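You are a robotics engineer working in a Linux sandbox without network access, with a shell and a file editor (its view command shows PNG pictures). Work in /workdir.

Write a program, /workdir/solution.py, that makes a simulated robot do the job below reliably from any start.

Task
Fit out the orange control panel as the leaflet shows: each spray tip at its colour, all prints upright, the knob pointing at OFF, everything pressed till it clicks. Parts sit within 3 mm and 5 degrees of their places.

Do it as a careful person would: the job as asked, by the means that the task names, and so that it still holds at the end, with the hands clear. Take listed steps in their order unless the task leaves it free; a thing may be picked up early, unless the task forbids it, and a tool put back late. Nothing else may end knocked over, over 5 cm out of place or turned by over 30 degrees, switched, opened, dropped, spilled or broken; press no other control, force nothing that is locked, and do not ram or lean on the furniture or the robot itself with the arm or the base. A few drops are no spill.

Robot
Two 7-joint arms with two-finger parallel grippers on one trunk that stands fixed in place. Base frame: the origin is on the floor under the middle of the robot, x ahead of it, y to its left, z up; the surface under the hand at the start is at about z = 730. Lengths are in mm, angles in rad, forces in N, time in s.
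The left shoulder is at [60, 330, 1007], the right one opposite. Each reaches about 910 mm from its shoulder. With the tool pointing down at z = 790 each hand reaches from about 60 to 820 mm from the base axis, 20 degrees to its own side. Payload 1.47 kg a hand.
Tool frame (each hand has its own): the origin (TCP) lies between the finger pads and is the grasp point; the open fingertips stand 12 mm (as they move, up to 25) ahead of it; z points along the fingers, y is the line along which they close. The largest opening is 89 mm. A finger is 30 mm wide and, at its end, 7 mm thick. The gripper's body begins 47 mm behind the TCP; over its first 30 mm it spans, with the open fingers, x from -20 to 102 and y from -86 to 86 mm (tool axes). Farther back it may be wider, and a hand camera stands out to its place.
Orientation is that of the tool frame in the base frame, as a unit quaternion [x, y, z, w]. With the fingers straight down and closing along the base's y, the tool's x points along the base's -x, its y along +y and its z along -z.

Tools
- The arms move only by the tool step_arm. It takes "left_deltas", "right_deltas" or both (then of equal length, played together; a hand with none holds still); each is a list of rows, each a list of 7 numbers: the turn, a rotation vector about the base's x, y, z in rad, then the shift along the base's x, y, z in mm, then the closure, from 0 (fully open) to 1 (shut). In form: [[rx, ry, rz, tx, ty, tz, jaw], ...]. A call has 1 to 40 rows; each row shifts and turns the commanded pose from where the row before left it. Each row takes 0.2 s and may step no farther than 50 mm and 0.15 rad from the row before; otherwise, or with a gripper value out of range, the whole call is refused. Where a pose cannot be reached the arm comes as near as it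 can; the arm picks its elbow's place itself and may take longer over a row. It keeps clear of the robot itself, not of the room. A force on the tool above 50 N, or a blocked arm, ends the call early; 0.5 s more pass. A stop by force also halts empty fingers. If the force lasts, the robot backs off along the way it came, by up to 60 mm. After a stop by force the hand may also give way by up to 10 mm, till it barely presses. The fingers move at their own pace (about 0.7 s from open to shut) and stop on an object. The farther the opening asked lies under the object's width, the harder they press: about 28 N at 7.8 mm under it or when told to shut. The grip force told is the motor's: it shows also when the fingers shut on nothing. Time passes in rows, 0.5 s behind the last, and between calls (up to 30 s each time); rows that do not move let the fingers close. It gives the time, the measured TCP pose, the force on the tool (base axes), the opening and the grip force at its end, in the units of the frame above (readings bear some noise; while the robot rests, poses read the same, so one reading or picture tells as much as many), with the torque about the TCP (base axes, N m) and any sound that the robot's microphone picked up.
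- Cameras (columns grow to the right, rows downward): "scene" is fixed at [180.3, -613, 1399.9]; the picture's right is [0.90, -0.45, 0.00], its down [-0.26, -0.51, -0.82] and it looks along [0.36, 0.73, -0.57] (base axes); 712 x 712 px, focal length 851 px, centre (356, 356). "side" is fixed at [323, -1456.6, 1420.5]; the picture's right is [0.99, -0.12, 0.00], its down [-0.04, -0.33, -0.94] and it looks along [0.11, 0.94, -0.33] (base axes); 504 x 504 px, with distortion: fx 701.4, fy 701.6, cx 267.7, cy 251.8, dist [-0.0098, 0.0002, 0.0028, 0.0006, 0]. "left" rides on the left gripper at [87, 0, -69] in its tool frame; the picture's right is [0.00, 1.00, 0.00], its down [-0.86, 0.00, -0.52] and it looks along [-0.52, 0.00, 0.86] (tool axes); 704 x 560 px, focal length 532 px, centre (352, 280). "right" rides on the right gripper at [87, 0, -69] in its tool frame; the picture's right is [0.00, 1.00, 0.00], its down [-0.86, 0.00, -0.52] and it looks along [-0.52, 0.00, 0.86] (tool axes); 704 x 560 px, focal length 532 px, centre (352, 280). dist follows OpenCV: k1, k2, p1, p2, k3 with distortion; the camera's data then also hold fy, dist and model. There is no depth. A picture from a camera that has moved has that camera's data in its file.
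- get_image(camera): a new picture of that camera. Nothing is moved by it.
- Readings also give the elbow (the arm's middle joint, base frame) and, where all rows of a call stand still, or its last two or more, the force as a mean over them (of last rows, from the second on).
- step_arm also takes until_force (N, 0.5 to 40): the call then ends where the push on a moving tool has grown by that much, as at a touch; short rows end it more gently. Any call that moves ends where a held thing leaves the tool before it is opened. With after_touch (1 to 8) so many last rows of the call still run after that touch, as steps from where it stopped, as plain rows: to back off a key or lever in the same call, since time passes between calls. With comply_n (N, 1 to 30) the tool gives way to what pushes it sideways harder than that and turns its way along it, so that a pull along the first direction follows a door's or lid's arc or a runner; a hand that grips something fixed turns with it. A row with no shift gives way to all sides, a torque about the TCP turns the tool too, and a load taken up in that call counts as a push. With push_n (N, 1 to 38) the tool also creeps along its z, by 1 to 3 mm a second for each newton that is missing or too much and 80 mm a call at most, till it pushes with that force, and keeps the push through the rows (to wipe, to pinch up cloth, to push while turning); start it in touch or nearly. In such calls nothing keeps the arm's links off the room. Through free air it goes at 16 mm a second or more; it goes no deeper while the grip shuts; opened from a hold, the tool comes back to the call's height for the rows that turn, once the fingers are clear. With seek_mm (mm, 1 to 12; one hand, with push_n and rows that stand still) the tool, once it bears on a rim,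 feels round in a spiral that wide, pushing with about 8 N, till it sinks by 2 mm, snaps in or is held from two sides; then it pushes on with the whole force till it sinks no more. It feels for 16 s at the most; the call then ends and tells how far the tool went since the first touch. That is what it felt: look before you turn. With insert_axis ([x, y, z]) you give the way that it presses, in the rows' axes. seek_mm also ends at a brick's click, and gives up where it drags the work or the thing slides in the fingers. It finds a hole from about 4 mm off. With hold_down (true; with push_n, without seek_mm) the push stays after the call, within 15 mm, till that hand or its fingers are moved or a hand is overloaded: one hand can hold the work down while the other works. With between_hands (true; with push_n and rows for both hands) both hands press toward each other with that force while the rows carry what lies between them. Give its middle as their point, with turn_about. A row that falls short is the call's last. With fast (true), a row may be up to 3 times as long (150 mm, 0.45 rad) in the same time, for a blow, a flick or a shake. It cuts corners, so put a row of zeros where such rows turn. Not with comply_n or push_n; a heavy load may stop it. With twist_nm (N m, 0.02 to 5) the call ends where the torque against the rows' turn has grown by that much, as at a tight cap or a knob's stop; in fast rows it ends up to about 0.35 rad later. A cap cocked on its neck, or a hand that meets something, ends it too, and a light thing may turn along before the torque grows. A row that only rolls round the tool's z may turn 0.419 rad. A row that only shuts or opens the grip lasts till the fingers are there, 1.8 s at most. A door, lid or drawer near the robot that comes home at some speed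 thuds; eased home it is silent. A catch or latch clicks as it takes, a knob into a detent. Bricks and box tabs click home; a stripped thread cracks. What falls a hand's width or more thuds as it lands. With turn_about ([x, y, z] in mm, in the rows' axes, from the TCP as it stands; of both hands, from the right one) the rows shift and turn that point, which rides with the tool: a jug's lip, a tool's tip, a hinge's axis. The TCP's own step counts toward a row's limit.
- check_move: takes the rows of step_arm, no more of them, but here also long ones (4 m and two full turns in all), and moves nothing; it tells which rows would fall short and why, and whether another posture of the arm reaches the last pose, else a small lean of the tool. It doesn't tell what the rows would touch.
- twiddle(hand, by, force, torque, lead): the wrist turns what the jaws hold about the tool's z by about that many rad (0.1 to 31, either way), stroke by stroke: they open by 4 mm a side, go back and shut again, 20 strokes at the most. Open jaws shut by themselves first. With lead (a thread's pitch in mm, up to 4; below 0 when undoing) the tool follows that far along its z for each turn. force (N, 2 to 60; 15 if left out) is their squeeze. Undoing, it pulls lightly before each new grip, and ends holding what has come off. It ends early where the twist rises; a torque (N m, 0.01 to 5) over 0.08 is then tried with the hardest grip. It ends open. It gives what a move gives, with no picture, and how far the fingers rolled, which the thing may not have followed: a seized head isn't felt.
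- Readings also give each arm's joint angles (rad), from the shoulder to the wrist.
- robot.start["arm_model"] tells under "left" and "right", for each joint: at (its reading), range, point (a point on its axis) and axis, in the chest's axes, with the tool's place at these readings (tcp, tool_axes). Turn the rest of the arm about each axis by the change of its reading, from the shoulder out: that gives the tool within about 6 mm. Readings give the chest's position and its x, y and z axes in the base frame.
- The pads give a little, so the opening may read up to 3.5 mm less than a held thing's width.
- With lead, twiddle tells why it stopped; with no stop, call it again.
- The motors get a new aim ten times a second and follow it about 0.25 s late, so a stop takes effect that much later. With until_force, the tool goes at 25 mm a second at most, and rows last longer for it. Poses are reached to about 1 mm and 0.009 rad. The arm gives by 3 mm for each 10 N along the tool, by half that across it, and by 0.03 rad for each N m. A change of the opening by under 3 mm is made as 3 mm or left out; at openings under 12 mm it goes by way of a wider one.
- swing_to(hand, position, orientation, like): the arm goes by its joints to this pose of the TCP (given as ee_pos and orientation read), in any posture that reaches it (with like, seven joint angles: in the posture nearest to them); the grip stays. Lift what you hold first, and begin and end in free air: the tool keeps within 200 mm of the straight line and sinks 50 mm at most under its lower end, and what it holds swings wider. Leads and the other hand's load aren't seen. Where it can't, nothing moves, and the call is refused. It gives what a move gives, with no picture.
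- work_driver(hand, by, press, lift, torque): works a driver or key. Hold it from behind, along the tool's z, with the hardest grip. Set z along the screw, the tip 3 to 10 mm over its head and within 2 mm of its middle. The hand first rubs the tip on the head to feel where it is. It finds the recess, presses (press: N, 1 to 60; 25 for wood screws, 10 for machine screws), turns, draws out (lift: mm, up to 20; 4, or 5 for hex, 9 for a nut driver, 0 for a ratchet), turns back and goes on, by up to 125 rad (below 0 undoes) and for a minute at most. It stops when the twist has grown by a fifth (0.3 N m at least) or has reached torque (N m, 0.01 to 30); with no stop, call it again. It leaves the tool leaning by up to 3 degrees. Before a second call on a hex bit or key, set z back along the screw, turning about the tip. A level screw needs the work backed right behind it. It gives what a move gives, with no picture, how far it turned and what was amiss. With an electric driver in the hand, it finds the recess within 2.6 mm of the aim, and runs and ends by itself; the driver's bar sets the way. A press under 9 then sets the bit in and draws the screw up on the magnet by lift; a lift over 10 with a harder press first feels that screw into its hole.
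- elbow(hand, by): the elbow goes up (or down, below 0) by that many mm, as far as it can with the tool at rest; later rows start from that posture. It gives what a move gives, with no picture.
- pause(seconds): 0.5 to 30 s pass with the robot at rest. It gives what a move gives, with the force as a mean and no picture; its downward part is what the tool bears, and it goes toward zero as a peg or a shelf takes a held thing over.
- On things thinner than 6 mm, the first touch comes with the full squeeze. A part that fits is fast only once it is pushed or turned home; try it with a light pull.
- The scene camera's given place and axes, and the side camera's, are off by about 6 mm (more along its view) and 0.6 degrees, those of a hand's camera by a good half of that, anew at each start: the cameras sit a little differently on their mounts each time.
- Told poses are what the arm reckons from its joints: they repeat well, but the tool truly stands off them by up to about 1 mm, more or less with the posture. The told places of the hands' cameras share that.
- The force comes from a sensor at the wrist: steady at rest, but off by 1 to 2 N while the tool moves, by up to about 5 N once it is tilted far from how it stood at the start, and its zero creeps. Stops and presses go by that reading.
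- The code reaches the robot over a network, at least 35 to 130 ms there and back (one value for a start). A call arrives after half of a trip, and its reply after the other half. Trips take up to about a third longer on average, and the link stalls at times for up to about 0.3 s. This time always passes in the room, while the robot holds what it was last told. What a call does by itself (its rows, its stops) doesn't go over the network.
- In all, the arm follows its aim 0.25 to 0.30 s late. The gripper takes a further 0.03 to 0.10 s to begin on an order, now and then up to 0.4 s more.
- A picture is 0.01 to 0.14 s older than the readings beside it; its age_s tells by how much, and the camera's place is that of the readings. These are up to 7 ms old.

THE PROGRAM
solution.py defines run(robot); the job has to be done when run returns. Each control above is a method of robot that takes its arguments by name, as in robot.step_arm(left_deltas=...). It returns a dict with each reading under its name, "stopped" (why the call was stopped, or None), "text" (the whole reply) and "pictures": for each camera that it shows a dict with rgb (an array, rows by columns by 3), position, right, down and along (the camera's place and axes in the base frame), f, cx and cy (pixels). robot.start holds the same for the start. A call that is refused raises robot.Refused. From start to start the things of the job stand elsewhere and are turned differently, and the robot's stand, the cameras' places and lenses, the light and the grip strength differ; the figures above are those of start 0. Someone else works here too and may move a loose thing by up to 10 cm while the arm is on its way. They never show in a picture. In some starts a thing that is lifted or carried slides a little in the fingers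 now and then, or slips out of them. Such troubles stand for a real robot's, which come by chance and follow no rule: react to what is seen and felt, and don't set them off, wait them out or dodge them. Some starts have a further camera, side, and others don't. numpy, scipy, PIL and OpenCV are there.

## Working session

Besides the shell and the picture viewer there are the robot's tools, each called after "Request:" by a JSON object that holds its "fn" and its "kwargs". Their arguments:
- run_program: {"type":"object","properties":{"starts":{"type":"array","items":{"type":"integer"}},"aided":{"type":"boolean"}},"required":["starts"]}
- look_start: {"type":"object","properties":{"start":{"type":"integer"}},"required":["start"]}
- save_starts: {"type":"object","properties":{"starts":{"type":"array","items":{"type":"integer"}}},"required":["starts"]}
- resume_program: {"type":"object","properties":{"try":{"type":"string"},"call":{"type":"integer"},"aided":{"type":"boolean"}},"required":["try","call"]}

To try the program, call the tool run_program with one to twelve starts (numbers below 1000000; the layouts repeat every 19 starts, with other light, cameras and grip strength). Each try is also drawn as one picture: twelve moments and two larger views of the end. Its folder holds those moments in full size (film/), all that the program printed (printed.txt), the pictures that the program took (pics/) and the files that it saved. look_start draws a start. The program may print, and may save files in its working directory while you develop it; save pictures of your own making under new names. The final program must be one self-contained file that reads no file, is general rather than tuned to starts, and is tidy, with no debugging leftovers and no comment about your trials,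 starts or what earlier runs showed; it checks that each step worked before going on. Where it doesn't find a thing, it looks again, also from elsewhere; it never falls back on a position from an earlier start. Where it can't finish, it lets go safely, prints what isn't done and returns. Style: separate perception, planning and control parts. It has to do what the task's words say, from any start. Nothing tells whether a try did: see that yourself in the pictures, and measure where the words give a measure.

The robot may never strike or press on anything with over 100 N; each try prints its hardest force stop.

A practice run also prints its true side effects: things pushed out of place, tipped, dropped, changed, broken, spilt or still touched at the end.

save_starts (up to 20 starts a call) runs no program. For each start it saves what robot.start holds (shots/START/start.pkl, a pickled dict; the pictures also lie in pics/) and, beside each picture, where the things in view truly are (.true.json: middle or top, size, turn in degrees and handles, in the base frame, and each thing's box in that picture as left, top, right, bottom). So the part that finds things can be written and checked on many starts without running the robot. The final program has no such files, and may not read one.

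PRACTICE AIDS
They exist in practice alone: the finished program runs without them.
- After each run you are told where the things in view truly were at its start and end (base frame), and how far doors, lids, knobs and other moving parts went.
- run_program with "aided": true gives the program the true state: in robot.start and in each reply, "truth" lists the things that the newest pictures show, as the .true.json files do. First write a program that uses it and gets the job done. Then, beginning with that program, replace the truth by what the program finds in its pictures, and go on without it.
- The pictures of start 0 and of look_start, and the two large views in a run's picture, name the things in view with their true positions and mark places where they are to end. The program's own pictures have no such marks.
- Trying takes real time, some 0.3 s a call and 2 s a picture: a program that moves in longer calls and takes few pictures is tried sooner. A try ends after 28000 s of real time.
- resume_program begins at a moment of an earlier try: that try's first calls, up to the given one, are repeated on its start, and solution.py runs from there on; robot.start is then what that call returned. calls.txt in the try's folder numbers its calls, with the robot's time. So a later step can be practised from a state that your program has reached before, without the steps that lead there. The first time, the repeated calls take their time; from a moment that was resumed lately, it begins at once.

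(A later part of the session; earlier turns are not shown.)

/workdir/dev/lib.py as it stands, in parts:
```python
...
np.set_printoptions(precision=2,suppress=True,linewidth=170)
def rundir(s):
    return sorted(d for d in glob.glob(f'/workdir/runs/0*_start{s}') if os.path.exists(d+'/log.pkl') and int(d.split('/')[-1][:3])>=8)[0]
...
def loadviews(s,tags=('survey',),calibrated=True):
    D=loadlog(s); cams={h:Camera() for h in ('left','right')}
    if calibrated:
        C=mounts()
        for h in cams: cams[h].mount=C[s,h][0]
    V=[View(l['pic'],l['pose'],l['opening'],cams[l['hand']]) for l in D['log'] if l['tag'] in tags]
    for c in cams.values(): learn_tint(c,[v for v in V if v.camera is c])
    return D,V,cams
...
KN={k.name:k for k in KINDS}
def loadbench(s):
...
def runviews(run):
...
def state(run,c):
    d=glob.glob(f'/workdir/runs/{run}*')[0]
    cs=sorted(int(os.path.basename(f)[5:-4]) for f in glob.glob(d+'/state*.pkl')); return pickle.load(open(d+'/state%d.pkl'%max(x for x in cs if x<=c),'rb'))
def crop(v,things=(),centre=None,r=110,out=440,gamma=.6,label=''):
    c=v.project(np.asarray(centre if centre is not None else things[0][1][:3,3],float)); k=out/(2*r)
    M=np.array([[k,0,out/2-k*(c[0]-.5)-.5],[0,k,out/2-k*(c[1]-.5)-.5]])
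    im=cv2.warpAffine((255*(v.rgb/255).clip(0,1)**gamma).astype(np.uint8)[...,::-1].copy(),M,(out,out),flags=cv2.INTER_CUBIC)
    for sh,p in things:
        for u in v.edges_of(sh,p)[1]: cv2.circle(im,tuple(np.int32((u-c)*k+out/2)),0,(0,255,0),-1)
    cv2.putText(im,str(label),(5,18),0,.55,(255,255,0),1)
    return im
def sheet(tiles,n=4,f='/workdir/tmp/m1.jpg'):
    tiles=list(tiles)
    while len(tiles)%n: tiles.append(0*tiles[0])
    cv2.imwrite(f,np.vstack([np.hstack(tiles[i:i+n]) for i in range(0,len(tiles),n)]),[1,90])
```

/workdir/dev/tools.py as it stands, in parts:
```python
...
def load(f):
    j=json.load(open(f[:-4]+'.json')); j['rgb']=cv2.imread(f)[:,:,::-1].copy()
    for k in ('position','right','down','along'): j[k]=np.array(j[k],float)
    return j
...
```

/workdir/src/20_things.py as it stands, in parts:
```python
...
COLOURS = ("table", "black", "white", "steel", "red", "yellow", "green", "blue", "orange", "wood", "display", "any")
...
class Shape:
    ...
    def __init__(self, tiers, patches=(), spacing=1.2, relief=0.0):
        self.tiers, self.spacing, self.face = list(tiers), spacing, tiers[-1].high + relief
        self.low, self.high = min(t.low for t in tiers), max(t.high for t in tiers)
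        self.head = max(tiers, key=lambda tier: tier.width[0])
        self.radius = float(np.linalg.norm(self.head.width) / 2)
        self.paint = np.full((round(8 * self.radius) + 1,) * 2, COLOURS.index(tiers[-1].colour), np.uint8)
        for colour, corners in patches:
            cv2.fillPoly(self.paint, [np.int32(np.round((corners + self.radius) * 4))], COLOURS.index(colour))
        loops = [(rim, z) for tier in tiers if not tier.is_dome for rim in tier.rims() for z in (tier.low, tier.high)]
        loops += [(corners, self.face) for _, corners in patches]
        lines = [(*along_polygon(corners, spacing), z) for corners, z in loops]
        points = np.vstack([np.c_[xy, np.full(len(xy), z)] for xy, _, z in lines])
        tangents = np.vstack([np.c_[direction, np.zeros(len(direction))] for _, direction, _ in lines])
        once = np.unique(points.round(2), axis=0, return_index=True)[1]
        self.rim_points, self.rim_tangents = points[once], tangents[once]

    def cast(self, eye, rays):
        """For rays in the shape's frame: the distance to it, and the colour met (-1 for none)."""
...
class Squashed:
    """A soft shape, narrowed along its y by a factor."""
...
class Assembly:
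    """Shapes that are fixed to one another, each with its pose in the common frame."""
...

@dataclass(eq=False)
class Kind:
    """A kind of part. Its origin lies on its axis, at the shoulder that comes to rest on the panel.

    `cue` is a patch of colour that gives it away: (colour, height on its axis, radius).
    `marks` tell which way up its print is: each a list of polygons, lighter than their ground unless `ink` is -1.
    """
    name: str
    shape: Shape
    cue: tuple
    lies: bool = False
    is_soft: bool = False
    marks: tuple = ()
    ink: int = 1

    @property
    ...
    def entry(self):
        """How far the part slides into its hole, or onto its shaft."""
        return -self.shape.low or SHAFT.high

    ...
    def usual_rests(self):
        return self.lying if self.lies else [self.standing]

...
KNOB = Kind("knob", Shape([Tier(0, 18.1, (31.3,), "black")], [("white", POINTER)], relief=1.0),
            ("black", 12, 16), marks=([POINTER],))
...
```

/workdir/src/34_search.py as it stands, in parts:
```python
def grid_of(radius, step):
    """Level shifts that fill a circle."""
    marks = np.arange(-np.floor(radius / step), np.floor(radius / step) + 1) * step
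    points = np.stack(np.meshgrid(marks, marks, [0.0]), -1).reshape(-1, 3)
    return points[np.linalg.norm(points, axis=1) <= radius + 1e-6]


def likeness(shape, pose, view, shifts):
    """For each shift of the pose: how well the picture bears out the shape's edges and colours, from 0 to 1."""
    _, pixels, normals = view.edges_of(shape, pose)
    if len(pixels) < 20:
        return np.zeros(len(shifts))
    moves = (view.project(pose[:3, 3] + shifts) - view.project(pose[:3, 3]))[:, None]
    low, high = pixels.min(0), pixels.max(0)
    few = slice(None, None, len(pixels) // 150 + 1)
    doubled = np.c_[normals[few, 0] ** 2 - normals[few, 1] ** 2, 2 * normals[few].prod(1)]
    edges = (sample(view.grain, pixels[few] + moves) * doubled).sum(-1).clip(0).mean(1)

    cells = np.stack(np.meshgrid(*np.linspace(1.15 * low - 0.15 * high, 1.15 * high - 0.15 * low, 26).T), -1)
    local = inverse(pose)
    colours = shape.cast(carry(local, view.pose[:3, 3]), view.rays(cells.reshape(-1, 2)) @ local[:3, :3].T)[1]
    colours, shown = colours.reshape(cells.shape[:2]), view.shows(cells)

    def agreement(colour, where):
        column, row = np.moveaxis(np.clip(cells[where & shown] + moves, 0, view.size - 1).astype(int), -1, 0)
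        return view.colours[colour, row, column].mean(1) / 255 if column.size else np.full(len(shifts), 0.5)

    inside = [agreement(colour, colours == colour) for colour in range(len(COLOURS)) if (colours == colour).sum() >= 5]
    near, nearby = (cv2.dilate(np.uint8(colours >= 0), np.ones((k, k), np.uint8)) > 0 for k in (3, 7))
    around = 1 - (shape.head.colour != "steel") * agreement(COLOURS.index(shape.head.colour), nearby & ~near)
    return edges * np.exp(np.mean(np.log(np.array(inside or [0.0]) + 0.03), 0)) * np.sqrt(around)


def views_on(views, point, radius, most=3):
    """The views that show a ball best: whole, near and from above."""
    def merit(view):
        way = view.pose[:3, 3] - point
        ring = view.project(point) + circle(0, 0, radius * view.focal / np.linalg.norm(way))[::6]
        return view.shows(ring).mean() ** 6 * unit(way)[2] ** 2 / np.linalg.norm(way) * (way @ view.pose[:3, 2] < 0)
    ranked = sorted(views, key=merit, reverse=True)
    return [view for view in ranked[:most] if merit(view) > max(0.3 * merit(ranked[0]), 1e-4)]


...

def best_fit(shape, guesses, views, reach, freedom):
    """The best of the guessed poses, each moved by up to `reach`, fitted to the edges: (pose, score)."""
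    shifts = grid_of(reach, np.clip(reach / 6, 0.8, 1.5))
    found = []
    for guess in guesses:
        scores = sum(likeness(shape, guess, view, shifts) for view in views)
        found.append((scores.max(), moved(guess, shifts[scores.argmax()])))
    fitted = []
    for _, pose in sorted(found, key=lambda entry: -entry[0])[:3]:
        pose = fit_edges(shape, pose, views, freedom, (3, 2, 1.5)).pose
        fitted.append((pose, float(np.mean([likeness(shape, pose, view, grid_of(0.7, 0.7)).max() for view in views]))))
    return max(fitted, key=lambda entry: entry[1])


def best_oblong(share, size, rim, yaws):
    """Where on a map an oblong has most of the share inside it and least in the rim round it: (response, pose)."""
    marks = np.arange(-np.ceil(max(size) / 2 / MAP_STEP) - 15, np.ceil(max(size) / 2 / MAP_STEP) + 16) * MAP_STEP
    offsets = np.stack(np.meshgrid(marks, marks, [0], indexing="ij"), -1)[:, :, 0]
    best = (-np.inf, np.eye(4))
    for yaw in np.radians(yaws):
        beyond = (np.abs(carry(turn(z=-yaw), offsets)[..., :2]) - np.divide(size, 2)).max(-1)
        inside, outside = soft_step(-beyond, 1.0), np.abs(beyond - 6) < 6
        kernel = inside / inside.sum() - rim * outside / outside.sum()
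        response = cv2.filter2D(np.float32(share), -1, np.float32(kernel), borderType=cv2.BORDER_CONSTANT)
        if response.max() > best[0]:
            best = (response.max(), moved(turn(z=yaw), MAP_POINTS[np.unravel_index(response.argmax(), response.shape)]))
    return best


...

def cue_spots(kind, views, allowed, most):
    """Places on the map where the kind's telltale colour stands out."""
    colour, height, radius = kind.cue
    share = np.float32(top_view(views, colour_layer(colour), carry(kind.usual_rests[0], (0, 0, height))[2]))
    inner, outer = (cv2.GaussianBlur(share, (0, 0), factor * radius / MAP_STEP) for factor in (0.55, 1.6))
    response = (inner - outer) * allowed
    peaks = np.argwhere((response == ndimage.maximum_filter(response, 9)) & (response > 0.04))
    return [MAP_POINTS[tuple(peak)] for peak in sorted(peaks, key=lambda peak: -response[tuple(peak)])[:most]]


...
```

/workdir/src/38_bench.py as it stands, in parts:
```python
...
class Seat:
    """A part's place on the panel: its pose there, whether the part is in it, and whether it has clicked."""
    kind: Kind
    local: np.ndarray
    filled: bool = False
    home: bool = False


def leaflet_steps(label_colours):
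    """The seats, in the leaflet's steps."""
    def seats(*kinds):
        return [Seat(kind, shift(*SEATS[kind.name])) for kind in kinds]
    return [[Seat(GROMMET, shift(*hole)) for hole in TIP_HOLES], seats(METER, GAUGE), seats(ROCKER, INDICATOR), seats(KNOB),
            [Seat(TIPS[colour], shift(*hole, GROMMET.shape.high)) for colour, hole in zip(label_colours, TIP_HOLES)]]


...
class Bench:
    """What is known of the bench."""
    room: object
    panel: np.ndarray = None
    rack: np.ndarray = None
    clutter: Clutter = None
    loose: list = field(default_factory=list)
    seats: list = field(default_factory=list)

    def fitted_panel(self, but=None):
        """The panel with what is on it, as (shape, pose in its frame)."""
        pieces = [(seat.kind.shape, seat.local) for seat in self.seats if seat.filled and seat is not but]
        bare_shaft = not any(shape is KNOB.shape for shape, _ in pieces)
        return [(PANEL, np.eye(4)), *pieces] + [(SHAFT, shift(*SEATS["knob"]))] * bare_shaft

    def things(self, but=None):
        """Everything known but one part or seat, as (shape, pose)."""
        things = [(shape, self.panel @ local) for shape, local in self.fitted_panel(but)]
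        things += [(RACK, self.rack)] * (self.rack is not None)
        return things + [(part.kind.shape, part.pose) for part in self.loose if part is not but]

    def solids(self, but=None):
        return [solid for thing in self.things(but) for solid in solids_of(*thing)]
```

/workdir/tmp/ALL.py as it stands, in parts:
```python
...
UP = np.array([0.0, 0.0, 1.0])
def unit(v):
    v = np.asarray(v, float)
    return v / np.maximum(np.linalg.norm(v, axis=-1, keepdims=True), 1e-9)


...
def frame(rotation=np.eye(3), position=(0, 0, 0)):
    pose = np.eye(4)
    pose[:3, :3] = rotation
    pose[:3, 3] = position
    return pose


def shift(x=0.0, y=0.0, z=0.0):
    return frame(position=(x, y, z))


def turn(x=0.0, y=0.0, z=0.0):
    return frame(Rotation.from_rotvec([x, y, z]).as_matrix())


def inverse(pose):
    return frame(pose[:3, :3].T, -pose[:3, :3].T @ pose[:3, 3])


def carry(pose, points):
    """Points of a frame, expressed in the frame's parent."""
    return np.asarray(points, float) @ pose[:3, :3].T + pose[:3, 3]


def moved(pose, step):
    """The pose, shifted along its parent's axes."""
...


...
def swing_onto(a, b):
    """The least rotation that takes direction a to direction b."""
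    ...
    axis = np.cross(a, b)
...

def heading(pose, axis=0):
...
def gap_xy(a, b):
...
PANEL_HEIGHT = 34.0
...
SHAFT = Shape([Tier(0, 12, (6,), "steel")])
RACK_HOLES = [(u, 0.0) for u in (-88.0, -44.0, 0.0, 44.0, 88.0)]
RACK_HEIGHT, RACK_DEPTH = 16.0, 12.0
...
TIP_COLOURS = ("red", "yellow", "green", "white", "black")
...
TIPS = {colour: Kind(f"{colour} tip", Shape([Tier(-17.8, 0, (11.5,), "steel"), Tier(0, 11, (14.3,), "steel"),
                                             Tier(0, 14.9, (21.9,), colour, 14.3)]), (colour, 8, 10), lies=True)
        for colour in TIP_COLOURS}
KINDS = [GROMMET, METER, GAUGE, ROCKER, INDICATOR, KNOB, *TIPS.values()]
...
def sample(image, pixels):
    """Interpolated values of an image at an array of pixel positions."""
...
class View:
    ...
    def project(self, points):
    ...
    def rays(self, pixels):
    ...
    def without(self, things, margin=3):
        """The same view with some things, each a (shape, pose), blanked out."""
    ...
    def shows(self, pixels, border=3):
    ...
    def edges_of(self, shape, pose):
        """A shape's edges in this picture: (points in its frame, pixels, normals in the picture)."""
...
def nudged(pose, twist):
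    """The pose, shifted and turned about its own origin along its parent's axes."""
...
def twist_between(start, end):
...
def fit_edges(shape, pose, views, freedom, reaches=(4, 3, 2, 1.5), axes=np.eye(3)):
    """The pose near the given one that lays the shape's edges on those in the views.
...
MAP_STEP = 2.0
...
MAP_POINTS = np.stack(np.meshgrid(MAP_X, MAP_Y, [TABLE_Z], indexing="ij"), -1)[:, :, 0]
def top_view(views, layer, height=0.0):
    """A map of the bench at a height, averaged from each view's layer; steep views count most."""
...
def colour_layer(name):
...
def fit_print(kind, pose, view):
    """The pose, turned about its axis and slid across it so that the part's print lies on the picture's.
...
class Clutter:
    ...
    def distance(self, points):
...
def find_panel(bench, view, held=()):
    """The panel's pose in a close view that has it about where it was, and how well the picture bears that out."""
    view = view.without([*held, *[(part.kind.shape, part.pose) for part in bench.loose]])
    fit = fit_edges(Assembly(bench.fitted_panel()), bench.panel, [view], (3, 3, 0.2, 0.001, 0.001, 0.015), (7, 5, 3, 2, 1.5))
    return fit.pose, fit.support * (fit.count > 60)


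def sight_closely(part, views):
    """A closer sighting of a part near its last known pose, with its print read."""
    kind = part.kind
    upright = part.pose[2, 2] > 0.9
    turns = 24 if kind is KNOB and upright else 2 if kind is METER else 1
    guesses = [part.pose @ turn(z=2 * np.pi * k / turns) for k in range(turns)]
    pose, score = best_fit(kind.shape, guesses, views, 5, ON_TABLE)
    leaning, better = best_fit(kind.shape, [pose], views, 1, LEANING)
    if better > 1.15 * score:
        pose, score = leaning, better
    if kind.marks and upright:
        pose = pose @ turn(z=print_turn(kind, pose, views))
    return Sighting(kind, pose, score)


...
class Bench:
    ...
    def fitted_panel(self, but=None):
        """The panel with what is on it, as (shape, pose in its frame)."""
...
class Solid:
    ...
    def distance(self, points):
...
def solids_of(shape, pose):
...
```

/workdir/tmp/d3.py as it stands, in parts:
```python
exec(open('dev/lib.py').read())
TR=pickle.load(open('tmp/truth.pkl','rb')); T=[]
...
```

View /workdir/tmp/m1.jpg

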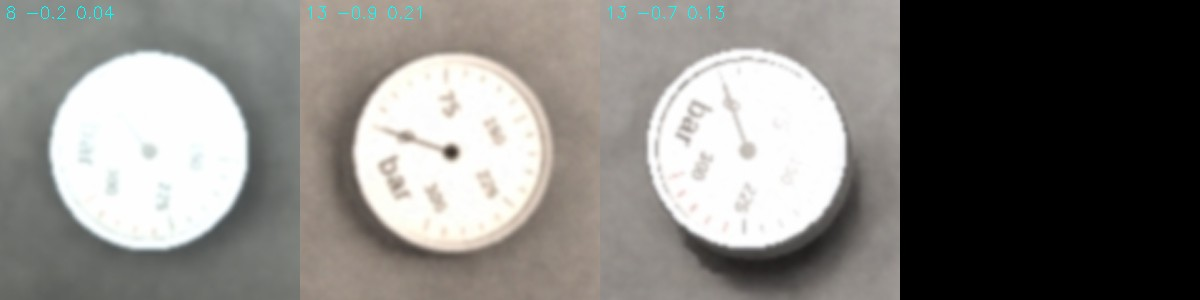

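```bash
cd /workdir; cp -r src tmp/src_v1; python3 - <<'EOF'
f='src/34_search.py'; s=open(f).read()
a=s.index('def likeness('); b=s.index('def views_on(')
s=s[:a]+'''def picture_moves(view, pose, shifts):
    return (view.project(pose[:3, 3] + shifts) - view.project(pose[:3, 3]))[:, None]


def edge_likeness(shape, pose, view, shifts):
    """For each shift of the pose: how well the picture bears out the shape's edges, from 0 to 1."""
    _, pixels, normals = view.edges_of(shape, pose)
    if len(pixels) < 20:
        return np.zeros(len(shifts))
    few = slice(None, None, len(pixels) // 150 + 1)
    doubled = np.c_[normals[few, 0] ** 2 - normals[few, 1] ** 2, 2 * normals[few].prod(1)]
    return (sample(view.grain, pixels[few] + picture_moves(view, pose, shifts)) * doubled).sum(-1).clip(0).mean(1)


def colour_likeness(shape, pose, view, shifts):
    """For each shift of the pose: how well the picture shows the shape's colours in it and not round it."""
    pixels, moves = view.project(carry(pose, shape.rim_points)), picture_moves(view, pose, shifts)
    low, high = pixels.min(0), pixels.max(0)
    cells = np.stack(np.meshgrid(*np.linspace(1.15 * low - 0.15 * high, 1.15 * high - 0.15 * low, 26).T), -1)
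    local = inverse(pose)
    colours = shape.cast(carry(local, view.pose[:3, 3]), view.rays(cells.reshape(-1, 2)) @ local[:3, :3].T)[1]
    colours, shown = colours.reshape(cells.shape[:2]), view.shows(cells)

    def agreement(colour, where):
        column, row = np.moveaxis(np.clip(cells[where & shown] + moves, 0, view.size - 1).astype(int), -1, 0)
        return view.colours[colour, row, column].mean(1) / 255 if column.size else np.full(len(shifts), 0.5)

    present = [colour for colour in range(len(COLOURS)) if (colours == colour).sum() >= 5]
    inside = np.array([agreement(colour, colours == colour) for colour in present] or [0.0])
    near, nearby = (cv2.dilate(np.uint8(colours >= 0), np.ones((k, k), np.uint8)) > 0 for k in (3, 7))
    around = 1 - (shape.head.colour != "steel") * agreement(COLOURS.index(shape.head.colour), nearby & ~near)
    return np.exp(np.mean(np.log(inside + 0.03), 0)) * np.sqrt(around)


def likeness(shape, pose, view, shifts, doubt=0.0):
    """Edges and colours together. `doubt` discounts the colours, which mislead in the hand's shadow."""
    colours = colour_likeness(shape, pose, view, shifts)
    return edge_likeness(shape, pose, view, shifts) * (doubt + (1 - doubt) * colours)


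'''+s[b:]
a=s.index('def best_fit('); b=s.index('def best_oblong(')
s=s[:a]+'''def best_fit(shape, guesses, views, reach, freedom, doubt=0.0):
    """The best of the guessed poses, each moved by up to `reach`, fitted to the edges: (pose, score)."""
    def scores(pose, shifts):
        return [likeness(shape, pose, view, shifts, doubt) for view in views]

    shifts = grid_of(reach, np.clip(reach / 10, 0.6, 1.5))
    totals = np.array([np.sum(scores(guess, shifts), 0) for guess in guesses])
    fitted = []
    for k in np.argsort(-totals.max(1))[:3]:
        pose = fit_edges(shape, moved(guesses[k], shifts[totals[k].argmax()]), views, freedom, (3, 2, 1.5)).pose
        fitted.append((pose, float(np.max(scores(pose, grid_of(0.7, 0.7)), 1).mean())))
    return max(fitted, key=lambda entry: entry[1])


'''+s[b:]
a=s.index('def cue_spots(')
s=s[:a]+'''def spots_on(share, radius, allowed, most):
    """The places on a map where a patch of about this radius stands out best."""
    inner, outer = (cv2.GaussianBlur(np.float32(share), (0, 0), factor * radius / MAP_STEP) for factor in (0.55, 1.6))
    response = (inner - outer) * allowed
    peaks = np.argwhere((response == ndimage.maximum_filter(response, 9)) & (response > 0.04))
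    return [MAP_POINTS[tuple(peak)] for peak in sorted(peaks, key=lambda peak: -response[tuple(peak)])[:most]]


def guesses_at(kind, rests, spot, height):
    """Poses of the kind, in each rest and heading, that put this height on its axis over the spot."""
    poses = []
    for rest in rests:
        any_turn = abs(rest[2, 2]) > 0.99 and kind.shape.head.is_round and not (kind is KNOB and rest[2, 2] > 0)
        for yaw in [0.0] if any_turn else np.arange(0, 2 * np.pi, np.pi / 12):
            pose = turn(z=yaw) @ rest
            poses.append(moved(pose, spot - carry(pose, (0, 0, height)) * (1, 1, 0)))
    return poses


ON_TABLE, LEANING = (3, 3, 0.3, 0.01, 0.01, 0.15), (3, 3, 2, 0.15, 0.15, 0.15)


def sight_at(kind, guesses, views, reach, freedom=ON_TABLE):
    chosen = views_on(views, carry(guesses[0], (0, 0, kind.shape.middle)), kind.shape.radius + 6)
    return Sighting(kind, *best_fit(kind.shape, guesses, chosen, reach, freedom)) if chosen else None


def find_lying(kind, views, allowed):
    """Sightings of the kind in its usual rests, wherever its telltale colour shows on the table."""
    colour, height, radius = kind.cue
    share = top_view(views, colour_layer(colour), carry(kind.usual_rests[0], (0, 0, height))[2])
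    return [sight_at(kind, guesses_at(kind, kind.usual_rests, spot, height), views, 6)
            for spot in spots_on(share, radius, allowed, 14 if colour == "black" else 4)]


def find_fallen(kind, views, allowed, ground, level):
    """Sightings of the kind in any rest, wherever something hides a ground of this colour and level."""
    share = top_view(views, lambda view: 1 - colour_layer(ground)(view), level + 10) * allowed
    sightings = []
    for spot in spots_on(share, kind.shape.radius, allowed, 8):
        rough = sight_at(kind, guesses_at(kind, kind.all_rests, spot + level * UP, kind.shape.middle), views, 12)
        sightings += [rough, sight_at(kind, [rough.pose], views, 2, LEANING)] if rough else []
    return sightings
'''
s=s.replace('''@dataclass(eq=False)
class Sighting:
    kind: Kind
    pose: np.ndarray
    score: float
''','''@dataclass(eq=False)
class Sighting:
    """A part that has been seen, and how well the pictures bore it out."""
    kind: Kind
    pose: np.ndarray
    score: float

    @property
    def middle(self):
        return carry(self.pose, (0, 0, self.kind.shape.middle))

    def overlaps(self, other):
        room = (min(self.kind.shape.head.width) + min(other.kind.shape.head.width)) / 2
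        return np.linalg.norm(self.middle - other.middle) < 0.75 * room
''')
open(f,'w').write(s)
f='src/20_things.py'; s=open(f).read()
s=s.replace('''        self.head = max(''','''        self.middle = (self.low + self.high) / 2
        self.head = max(''')
open(f,'w').write(s)
EOF
cat > src/36_close.py <<'EOF'


LEGIBLE = 0.15


def with_print_read(kind, pose, view):
    """The pose with the turn that the part's print shows; None if glare or shadow hides that."""
    if not kind.has_print or pose[2, 2] < 0.8:
        return None
    read, match = fit_print(kind, pose, view)
    return read if match > LEGIBLE else None


def find_panel(bench, view, held=()):
    """The panel's pose in a close view that has it about where it was, and how well the picture bears that out."""
    view = view.without([*held, *[(part.kind.shape, part.pose) for part in bench.loose]])
    panel, shifts = Assembly(bench.fitted_panel()), grid_of(12, 0.6)
    merit = edge_likeness(panel, bench.panel, view, shifts) * (1 - 0.015 * np.linalg.norm(shifts, axis=1))
    fit = fit_edges(panel, moved(bench.panel, shifts[merit.argmax()]), [view], (3, 3, 0.2, 0.001, 0.001, 0.015),
                    (7, 5, 3, 2, 1.5))
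    return fit.pose, fit.support * (fit.count > 60)


def sight_closely(part, view):
    """A closer sighting of a part near its last known pose, with its print read."""
    kind, doubt = part.kind, 0.3
    pose, score = best_fit(kind.shape, [part.pose @ turn(z=yaw) for yaw in (0, np.pi)], [view], 8, ON_TABLE, doubt)
    if (read := with_print_read(kind, pose, view)) is not None:
        pose, score = best_fit(kind.shape, [read], [view], 0, ON_TABLE, doubt)
    leaning, better = best_fit(kind.shape, [pose], [view], 1, LEANING, doubt)
    if better > 1.15 * score:
        pose, score = leaning, better
    read = with_print_read(kind, pose, view)
    if read is None:
        read = frame(swing_onto(part.pose[:3, 2], pose[:3, 2]) @ part.pose[:3, :3]) if kind.shape.head.is_round else pose
    return Sighting(kind, frame(read[:3, :3], pose[:3, 3]), score)


def sight_in_hand(kind, held, view):
    """The part's pose in the tool frame, and its support. It may have slid along the pads from where it was."""
    pose, closing = view.tool @ held, view.tool[:3, 1]
    axes = np.stack([unit(np.cross(closing, pose[:3, 2])), closing, pose[:3, 2]], 1)
    shape = Squashed(kind.shape, (view.opening + 0.3) / kind.shape.head.width[0]) if kind.is_soft else kind.shape
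    spin = 0.1 if kind is KNOB else 0.01
    fit = fit_edges(shape, pose, [view], (1.5, 0.3, 0.4, 0.005, 0.03, spin), (6, 4, 3, 2, 1.5), axes)

    sight = unit(pose[:3, 3] - view.pose[:3, 3])
    slides = np.outer(np.arange(-12, 12.1, 0.3), unit(np.cross(closing, sight)))
    guesses = [nudged(pose, np.r_[depth * sight, pitch * closing])
               for depth in range(-6, 13, 3) for pitch in np.arange(-0.45, 0.46, 0.09)]
    merits = np.array([edge_likeness(shape, guess, view, slides) for guess in guesses])
    slid = max((fit_edges(shape, moved(guesses[k], slides[merits[k].argmax()]), [view],
                          (3, 0.3, 3, 0.02, 0.1, spin), (6, 4, 3, 2, 1.5), axes)
                for k in np.argsort(-merits.max(1))[:4]), key=lambda other: other.support)
    if slid.support > fit.support + 0.08:
        fit = slid
    if kind.shape.head.is_round and (read := with_print_read(kind, fit.pose, view)) is not None:
        fit.pose[:3, :3] = read[:3, :3]
    return inverse(view.tool) @ fit.pose, fit.support
EOF
cat > tmp/d4.py <<'EOF'
exec(open('dev/lib.py').read())
get=runviews('015')
lines=open(get.dir+'/notes.txt').read().split('\n'); name=None
for l in lines:
    w=l.split()
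    if len(w)>2 and w[1]=='==':
        name=w[2]; pos=np.array(l[l.index('[')+1:l.index(']')].split(),float); S=state('015',int(w[0]))
        n,p,s=min(S['loose'],key=lambda x:np.linalg.norm(x[1][:3,3]-pos)); part=Sighting(KN[n],p,s)
    if len(w)>2 and w[1]=='seen':
        v=get(int(w[0])); t=time.time(); new=sight_closely(part,v); t=time.time()-t
        away=[sight_closely(Sighting(part.kind,moved(part.pose,d),0),v).score for d in ((22,0,0),(0,-25,0),(-14,14,0))]
        print(w[0],name,'old',w[2],'new %.2f'%new.score,twist_between(part.pose,new.pose)*(1,1,1,57,57,57),'away',np.array(away),'%.1fs'%t); part=new
EOF
python3 tmp/d4.py
```

```text
68 grommet old 0.57 new 0.64 [-0.63 -0.43 -0.09  0.09 -0.3   0.  ] away [0.06 0.04 0.07] 0.3s
71 grommet old 0.30 new 0.43 [ 0.01 -0.11 -0.15  0.03  0.05  0.  ] away [0.05 0.09 0.05] 0.3s
124 grommet old 0.57 new 0.62 [-0.03 -0.13 -0.12 -0.08 -0.12 -0.  ] away [0.04 0.02 0.1 ] 0.3s
127 grommet old 0.62 new 0.64 [-0.22  0.01 -0.24  0.02  0.02  0.  ] away [0.04 0.03 0.11] 0.3s
178 grommet old 0.63 new 0.66 [-0.29  0.27 -0.07  0.01 -0.17  0.  ] away [0.03 0.03 0.08] 0.3s
181 grommet old 0.52 new 0.57 [-0.03 -0.48 -0.2   0.01 -0.01  0.  ] away [0.04 0.03 0.04] 0.3s
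238 grommet old 0.64 new 0.67 [-0.57  0.22 -0.12 -0.03  0.09 -0.  ] away [0.05 0.03 0.05] 0.3s
241 grommet old 0.57 new 0.63 [ 0.14 -0.18 -0.28  0.07 -0.04  0.  ] away [0.06 0.04 0.05] 0.3s
298 grommet old 0.39 new 0.48 [-0.74  0.53 -0.02  0.09  0.01 -0.  ] away [0.09 0.09 0.09] 0.3s
301 grommet old 0.37 new 0.46 [ 0.02 -0.42 -0.12  0.05 -0.02  0.  ] away [0.08 0.08 0.09] 0.3s
355 meter old 0.52 new 0.57 [-0.66  0.27 -0.01 -0.25 -0.36 -0.28] away [0.19 0.12 0.26] 0.3s
358 meter old 0.59 new 0.65 [-0.32 -0.06 -0.53 -0.19  0.31 -0.09] away [0.22 0.13 0.26] 0.4s
413 gauge old 0.81 new 0.81 [-0.34  0.45  0.26 -0.89  2.14 88.14] away [0.11 0.03 0.13] 0.8s
418 gauge old 0.69 new 0.83 [ 0.64 -0.82 -0.36  1.58 -0.02 -0.04] away [0.06 0.05 0.12] 0.8s
421 gauge old 0.64 new 0.65 [0.18 0.06 0.54 0.41 0.1  0.01] away [0.05 0.06 0.07] 0.8s
475 rocker old 0.48 new 0.55 [-0.1  -0.41 -0.06  0.27  0.58  1.18] away [0.09 0.08 0.1 ] 0.4s
478 rocker old 0.48 new 0.55 [ 0.14 -0.32 -0.46 -1.01 -0.19 -0.57] away [0.06 0.07 0.11] 0.3s
534 indicator old 0.48 new 0.55 [-0.17  0.68 -0.02 -0.1  -0.   -0.92] away [0.06 0.06 0.11] 0.3s
537 indicator old 0.38 new 0.49 [ 0.09 -0.1  -0.02 -0.27  0.01  0.89] away [0.07 0.06 0.08] 0.3s
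560 indicator old 0.80 new 0.84 [ 1.15  1.29 -0.04 -0.04 -0.01  0.  ] away [0.05 0.03 0.05] 0.3s
563 indicator old 0.68 new 0.72 [ 0.1   0.19 -0.02  0.06  0.12 -0.  ] away [0.05 0.06 0.05] 0.3s
616 knob old 0.26 new 0.46 [ 0.17 -0.21 -0.    0.06 -0.16  0.23] away [0.07 0.06 0.05] 0.7s
619 knob old 0.16 new 0.35 [ 0.01  0.38 -0.27  0.12 -0.48 -0.27] away [0.04 0.07 0.06] 0.7s
```

```bash
cd /workdir; python3 - <<'EOF'
f='src/36_close.py'; s=open(f).read()
s=s.replace('''    pose, score = best_fit(kind.shape, [part.pose @ turn(z=yaw) for yaw in (0, np.pi)], [view], 8, ON_TABLE, doubt)
''','''    pose, score = best_fit(kind.shape, [part.pose], [view], 8, ON_TABLE, doubt)
    if score < 0.4:
        turned = [nudged(part.pose, np.r_[0, 0, 0, yaw * UP]) for yaw in np.radians(np.arange(0, 360, 15))]
        elsewhere, better = best_fit(kind.shape, turned, [view], 30, ON_TABLE, doubt)
        if better > 1.15 * score:
            pose, score = elsewhere, better
''')
s=s.replace('''    read = with_print_read(kind, pose, view)
    if read is None:
        read = frame(swing_onto(part.pose[:3, 2], pose[:3, 2]) @ part.pose[:3, :3]) if kind.shape.head.is_round else pose
    return Sighting(kind, frame(read[:3, :3], pose[:3, 3]), score)
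''','''    if (read := with_print_read(kind, pose, view)) is not None:
        pose[:3, :3] = read[:3, :3]
    elif kind.shape.head.is_round:
        pose[:3, :3] = swing_onto(part.pose[:3, 2], pose[:3, 2]) @ part.pose[:3, :3]
    return Sighting(kind, pose, score)
''')
s+='''

def sight_seated(bench, seat, view):
    """The pose of a seat's part in the panel's frame, and how well a close view of the panel bears that out."""
    panel, _ = find_panel(bench, view)
    others = [(shape, panel @ local) for shape, local in bench.fitted_panel(but=seat)[1:] if shape is not SHAFT]
    view = view.without([(shape, pose) for shape, pose in others if gap_xy(pose, panel @ seat.local) > 1], margin=0)
    pose, score = best_fit(seat.kind.shape, [panel @ seat.local], [view], 1, (1, 1, 2, 0.02, 0.02, 0.1), doubt=0.5)
    if (read := with_print_read(seat.kind, pose, view)) is not None:
        pose[:3, :3] = read[:3, :3]
    return inverse(panel) @ pose, score
'''
open(f,'w').write(s)

f='src/38_bench.py'; s=open(f).read()
s=s.replace('''    home: bool = False
''','''    home: bool = False

    def __str__(self):
        return f"the {self.kind.name} at ({self.local[0, 3]:.0f}, {self.local[1, 3]:.0f}) on the panel"
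''')
s=s.replace('''    def solids(self, but=None):
        return [solid for thing in self.things(but) for solid in solids_of(*thing)]
''','''    def solids(self, but=None):
        return [solid for thing in self.things(but) for solid in solids_of(*thing)]

    def missing(self):
        """The kinds of which fewer lie about than seats are empty."""
        return [kind for kind in KINDS if sum(part.kind is kind for part in self.loose)
                < sum(seat.kind is kind and not seat.filled for seat in self.seats)]

    def bare(self, level):
        """Where on the map nothing known stands at this height over the table."""
        points = MAP_POINTS + (level + 2) * UP
        gaps = [solid.distance(points) for solid in self.solids()]
        return np.min(gaps, 0) > 3

    def adopt(self, sightings, least):
        """Take the best sightings for the missing parts. `false_leads` are places where a close look found nothing."""
        def merit(seen):
            return seen.score * 0.4 ** sum(lead.kind is seen.kind and lead.overlaps(seen) for lead in self.false_leads)

        for seen in sorted(filter(None, sightings), key=merit, reverse=True):
            if merit(seen) > least and seen.kind in self.missing() and not any(map(seen.overlaps, self.loose)):
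                self.loose.append(seen)
''')
s=s.replace('''    seats: list = field(default_factory=list)
''','''    seats: list = field(default_factory=list)
    false_leads: list = field(default_factory=list)
''')
s+='''

def find_parts(bench, views, thorough):
    """Bring the bench's loose parts up to date: confirm the known ones, then look for those that are missing."""
    least = 0.12 if thorough else 0.25
    again = [(part, sight_at(part.kind, [part.pose], views, 4)) for part in bench.loose]
    bench.loose = [part for part, seen in again if seen is None or seen.score > 0.2]
    table = (bench.room.distance(MAP_POINTS) > 8) & (MAP_POINTS[..., 0] > 255) & bench.bare(10)
    sightings = [seen for kind in bench.missing() for seen in find_lying(kind, views, table)]
    if bench.rack is not None:
        for kind, hole in itertools.product(set(bench.missing()) & set(TIPS.values()), RACK_HOLES):
            sightings.append(sight_at(kind, [bench.rack @ shift(*hole, -RACK_DEPTH) @ kind.standing], views, 3))
    bench.adopt(sightings, 0.35)

    on_panel = ~bench.bare(PANEL_HEIGHT - 5) & bench.bare(PANEL_HEIGHT)
    for kind in bench.missing():
        sightings += find_fallen(kind, views, table & bench.bare(10), "table", 0.0)
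        sightings += find_fallen(kind, views, on_panel, "orange", PANEL_HEIGHT)
    bench.adopt(sightings, least)
'''
open(f,'w').write(s)
EOF
cat > tmp/d5.py <<'EOF'
exec(open('dev/lib.py').read())
TR=pickle.load(open('tmp/truth.pkl','rb'))
for s in map(int,sys.argv[1:]):
    D,V,cams=loadviews(s,('survey','panel')); b,arms=loadbench(s); b.loose=[]; b.seats=sum(leaflet_steps(TIP_COLOURS),[])
    t=time.time(); find_parts(b,V,False); t=time.time()-t; out=[]
    for p in b.loose:
        c=[(np.linalg.norm(p.middle-Sighting(KN[n],q,0).middle),q) for n,q in TR[s][1:] if n==p.kind.name]; d,q=min(c,key=lambda e:e[0])
        a=np.degrees(np.arccos(np.clip(q[:3,2]@p.pose[:3,2],-1,1)))
        if d>2.5 or a>8 or p.score<.42: out.append('%s %.2f d%.0f a%.0f'%(p.kind.name,p.score,d,a))
    print(s,'missing',[k.name for k in b.missing()],out,'%.0fs'%t,flush=True)
EOF
(python3 tmp/d5.py 0 1 2 3 4 5 6 7 8 9 > tmp/o1.txt 2>&1 & python3 tmp/d5.py 10 11 12 13 14 15 16 17 18 > tmp/o2.txt 2>&1; wait); cat tmp/o1.txt tmp/o2.txt
```

```text
Traceback (most recent call last):
  File "/workdir/tmp/d5.py", line 4, in <module>
    D,V,cams=loadviews(s,('survey','panel')); b,arms=loadbench(s); b.loose=[]; b.seats=sum(leaflet_steps(TIP_COLOURS),[])
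                                                     ~~~~~~~~~^^^
  File "<string>", line 32, in loadbench
NameError: name 'middle_of' is not defined
Traceback (most recent call last):
  File "/workdir/tmp/d5.py", line 4, in <module>
    D,V,cams=loadviews(s,('survey','panel')); b,arms=loadbench(s); b.loose=[]; b.seats=sum(leaflet_steps(TIP_COLOURS),[])
                                                     ~~~~~~~~~^^^
  File "<string>", line 32, in loadbench
NameError: name 'middle_of' is not defined
```

```bash
cd /workdir; sed -i 's/^def rundir(s):/def middle_of(x): return x.middle\ndef rundir(s):/' dev/lib.py; export OMP_NUM_THREADS=1 OPENBLAS_NUM_THREADS=1
(python3 tmp/d5.py 0 1 2 3 4 5 6 7 8 9 > tmp/o1.txt 2>&1 & python3 tmp/d5.py 10 11 12 13 14 15 16 17 18 > tmp/o2.txt 2>&1; wait); cat tmp/o1.txt tmp/o2.txt
```

```text
0 missing [] ['indicator 0.46 d3 a179'] 28s
1 missing [] [] 26s
2 missing [] [] 25s
3 missing [] [] 28s
4 missing [] [] 28s
5 missing [] ['indicator 0.47 d3 a178'] 25s
6 missing [] [] 29s
7 missing [] [] 25s
8 missing [] [] 24s
9 missing [] ['black tip 0.40 d1 a1', 'green tip 0.39 d1 a2'] 25s
10 missing [] ['indicator 0.38 d4 a175'] 34s
11 missing [] ['indicator 0.49 d3 a179', 'black tip 0.40 d1 a2'] 28s
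12 missing [] ['green tip 0.33 d5 a92'] 36s
13 missing [] ['yellow tip 0.41 d1 a1'] 29s
14 missing [] [] 27s
15 missing [] ['black tip 0.36 d299 a170'] 29s
16 missing [] [] 24s
17 missing [] [] 24s
18 missing [] ['black tip 0.41 d1 a4'] 25s
```

```bash
cd /workdir; cat > tmp/d6.py <<'EOF'
exec(open('dev/lib.py').read())
TR=pickle.load(open('tmp/truth.pkl','rb')); T=[]
for s,name in ((0,'indicator'),(10,'indicator'),(12,'green tip'),(15,'black tip')):
    D,V,cams=loadviews(s,('survey','panel')); b,arms=loadbench(s); k=KN[name]
    q=[q for n,q in TR[s][1:] if n==name][0]; b.loose=[]
    table = (b.room.distance(MAP_POINTS) > 8) & (MAP_POINTS[..., 0] > 255) & b.bare(10)
    S=sorted(filter(None,find_lying(k,V,table)),key=lambda e:-e.score)
    tr_=sight_at(k,[q],V,4)
    print(s,name,'true %.2f'%tr_.score,q[:3,2],[(round(x.score,2),x.middle.round(),x.pose[:3,2].round(1)) for x in S[:3]])
    v=views_on(V,q[:3,3],20)[0]; T.append(crop(v,[(k.shape,tr_.pose)],r=50,out=330,label=f'{s} true'))
    v=views_on(V,S[0].pose[:3,3],20)[0]; T.append(crop(v,[(k.shape,S[0].pose)],r=50,out=330,label=f'{s} best'))
sheet(T,4)
EOF
python3 tmp/d6.py
```

```text
0 indicator true 0.10 [0.02 1.   0.  ] [(0.46, array([538., 411., 741.]), array([-0., -1.,  0.])), (0.22, array([ 654., -265.,  741.]), array([-0.7,  0.7, -0. ])), (0.21, array([ 656., -265.,  741.]), array([1., 0., 0.]))]
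10 indicator true 0.06 [0.99 0.17 0.  ] [(0.33, array([698., 429., 741.]), array([-1. , -0.2,  0. ])), (0.22, array([ 654., -265.,  741.]), array([-0.7,  0.7, -0. ])), (0.19, array([ 655., -267.,  741.]), array([ 1. , -0.3,  0. ]))]
12 green tip true 0.13 [ 0.  1. -0.] [(0.33, array([769., -37., 741.]), array([-1., -0.,  0.])), (0.16, array([715., 194., 741.]), array([-1.,  0.,  0.]))]
15 black tip true 0.39 [ 0.99 -0.14  0.  ] [(0.36, array([ 626., -351.,  741.]), array([-1., -0., -0.])), (0.35, array([593., -52., 741.]), array([ 1. , -0.2, -0. ])), (0.34, array([487., 263., 741.]), array([ 0.1, -1. ,  0. ]))]
```

View /workdir/tmp/m1.jpg

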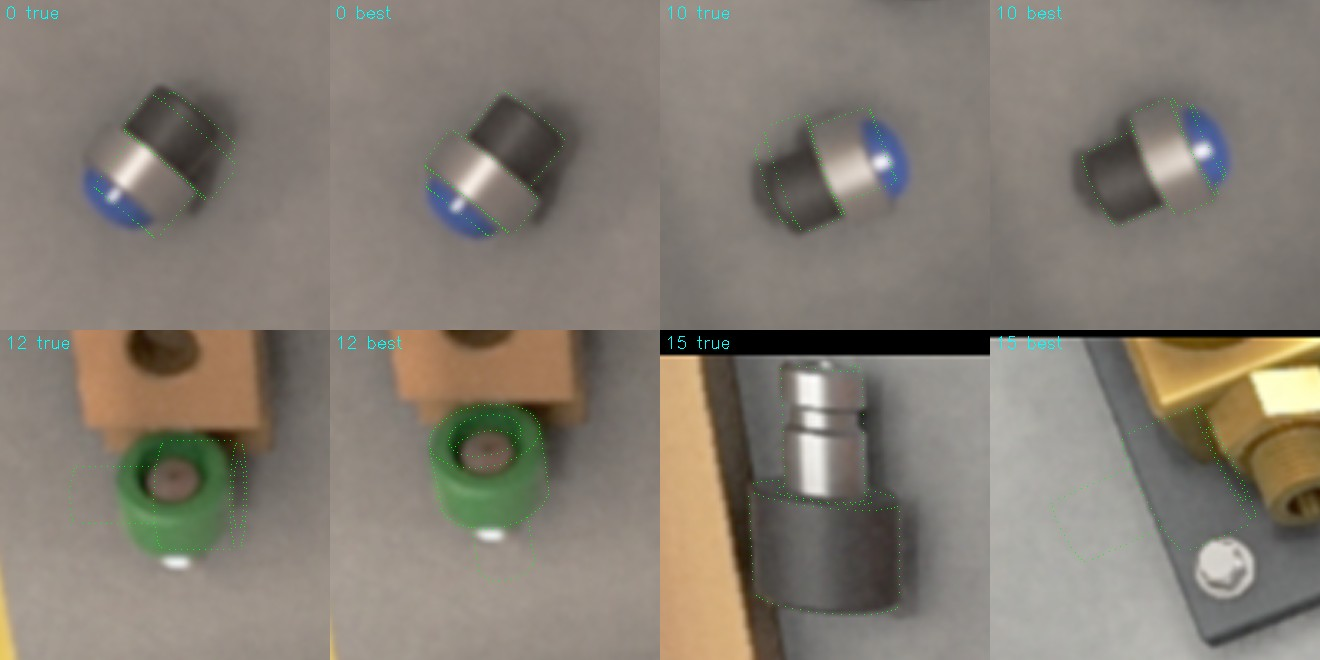

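```bash
cd /workdir; python3 - <<'EOF'
f='src/34_search.py'; s=open(f).read()
a=s.index('def sight_at(')
b=s.index('def find_lying(')
s=s[:a]+'''def sight_at(kind, guesses, views, reach, freedom=ON_TABLE, doubt=0.0):
    chosen = views_on(views, carry(guesses[0], (0, 0, kind.shape.middle)), kind.shape.radius + 6)
    return Sighting(kind, *best_fit(kind.shape, guesses, chosen, reach, freedom, doubt)) if chosen else None


def better_of(seen, other):
    """The first sighting, unless the other is clearly better."""
    return other if other and other.score > 1.15 * seen.score else seen


def sight_leaning(seen, views, doubt=0.0):
    """The sighting again, in case the part leans on something."""
    shape = seen.kind.shape
    floor = carry(seen.pose, shape.rim_points)[:, 2].min()
    guesses = [seen.pose]
    for angle, way in itertools.product((0.2, 0.4, 0.6), np.arange(6) * np.pi / 3):
        axis = turn(z=heading(seen.pose, 2) + way)[:3, 1]
        tipped = shift(*seen.middle) @ turn(*angle * axis) @ shift(*-seen.middle) @ seen.pose
        guesses.append(moved(tipped, (floor - carry(tipped, shape.rim_points)[:, 2].min()) * UP))
    return better_of(seen, sight_at(seen.kind, guesses, views, 6, LEANING, doubt))


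'''+s[b:]
s=s.replace('''        sightings += [rough, sight_at(kind, [rough.pose], views, 2, LEANING)] if rough else []
''','''        sightings.append(rough and sight_leaning(rough, views))
''')
open(f,'w').write(s)

f='src/36_close.py'; s=open(f).read()
a=s.index('def sight_closely('); b=s.index('def sight_in_hand(')
s=s[:a]+'''def sight_closely(part, view):
    """A closer sighting of a part near its last known pose, with its print read."""
    kind, doubt = part.kind, 0.3

    def sight(guesses, reach):
        return Sighting(kind, *best_fit(kind.shape, guesses, [view], reach, ON_TABLE, doubt))

    seen = sight([part.pose], 8)
    if seen.score < 0.4:
        turned = [nudged(part.pose, np.r_[0, 0, 0, yaw * UP]) for yaw in np.radians(np.arange(0, 360, 15))]
        seen = better_of(seen, sight(turned, 30))
    if (read := with_print_read(kind, seen.pose, view)) is not None:
        seen = sight([read], 0)
    seen = sight_leaning(seen, [view], doubt)
    if (read := with_print_read(kind, seen.pose, view)) is not None:
        seen.pose[:3, :3] = read[:3, :3]
    elif kind.shape.head.is_round:
        seen.pose[:3, :3] = swing_onto(part.pose[:3, 2], seen.pose[:3, 2]) @ part.pose[:3, :3]
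    return seen


'''+s[b:]
open(f,'w').write(s)

f='src/38_bench.py'; s=open(f).read()
s=s.replace('''        """Take the best sightings for the missing parts. `false_leads` are places where a close look found nothing."""
        def merit(seen):
            return seen.score * 0.4 ** sum(lead.kind is seen.kind and lead.overlaps(seen) for lead in self.false_leads)
''','''        """Take the best sightings for the missing parts. Those far off, or where a close look failed, count less."""
        def merit(seen):
            failures = sum(lead.kind is seen.kind and lead.overlaps(seen) for lead in self.false_leads)
            far_off = self.panel[1, 3] - seen.pose[1, 3] > 380
            return seen.score * 0.5 ** (failures + far_off)
''')
s=s.replace('''    bench.adopt(sightings, least)
''','''    bench.adopt(sightings, least)
    bench.loose = [sight_leaning(part, views) if part.score < 0.45 else part for part in bench.loose]
''')
open(f,'w').write(s)
EOF
cat > tmp/d7.py <<'EOF'
exec(open('dev/lib.py').read())
TR=pickle.load(open('tmp/truth.pkl','rb'))
for s in range(19):
    P,R,wall,leaf,S=pickle.load(open(f'/workdir/tmp/scene{s}.pkl','rb'))
    ys=[q[1,3] for n,q in TR[s][1:]]; xs=[q[0,3] for n,q in TR[s][1:]]
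    print(s,P[:2,3].round(),'rack',R[:2,3].round(),'rel y min %.0f max %.0f'%(min(ys)-P[1,3],max(ys)-P[1,3]),'y %.0f..%.0f x %.0f..%.0f'%(min(ys),max(ys),min(xs),max(xs)),'wall',wall)
EOF
python3 tmp/d7.py; python3 tmp/d5.py 12 15
```

```text
0 [620. 115.] rack [585. -85.] rel y min -271 max 297 y -155..412 x 329..727 wall 496.0
1 [600. 176.] rack [585. -35.] rel y min -211 max 281 y -35..457 x 315..801 wall 546.0
2 [682. 100.] rack [636. -85.] rel y min -231 max 330 y -131..430 x 328..814 wall 496.0
3 [615. 102.] rack [585. -84.] rel y min -228 max 307 y -126..409 x 325..750 wall 496.0
4 [670. 165.] rack [635. -35.] rel y min -283 max 276 y -118..441 x 362..781 wall 546.0
5 [729. 112.] rack [636. -86.] rel y min -225 max 279 y -112..391 x 380..783 wall 496.0
6 [633. 124.] rack [585. -86.] rel y min -319 max 316 y -195..440 x 387..748 wall 496.0
7 [621. 238.] rack [585.  14.] rel y min -317 max 303 y -79..541 x 327..756 wall 594.0
8 [671. 151.] rack [635. -34.] rel y min -289 max 341 y -138..492 x 366..835 wall 544.0
9 [662. 129.] rack [636. -86.] rel y min -254 max 197 y -125..325 x 377..778 wall 496.0
10 [590. 143.] rack [585. -85.] rel y min -301 max 308 y -157..451 x 396..745 wall 496.0
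11 [626. 131.] rack [585. -84.] rel y min -278 max 202 y -147..333 x 346..746 wall 496.0
12 [636. 191.] rack [635. -35.] rel y min -280 max 302 y -89..492 x 440..784 wall 546.0
13 [612. 185.] rack [585. -35.] rel y min -305 max 204 y -119..389 x 307..745 wall 546.0
14 [628. 116.] rack [586. -85.] rel y min -272 max 313 y -157..428 x 307..743 wall 496.0
15 [652. 144.] rack [586. -85.] rel y min -347 max 275 y -203..419 x 398..723 wall 496.0
16 [668. 108.] rack [585. -84.] rel y min -251 max 283 y -142..392 x 345..716 wall 496.0
17 [624. 154.] rack [585. -36.] rel y min -253 max 323 y -98..477 x 294..711 wall 546.0
18 [649. 122.] rack [584. -84.] rel y min -263 max 259 y -141..382 x 283..750 wall 496.0
12 missing [] ['green tip 0.48 d2 a89'] 34s
15 missing [] ['black tip 0.35 d3 a5'] 24s
```

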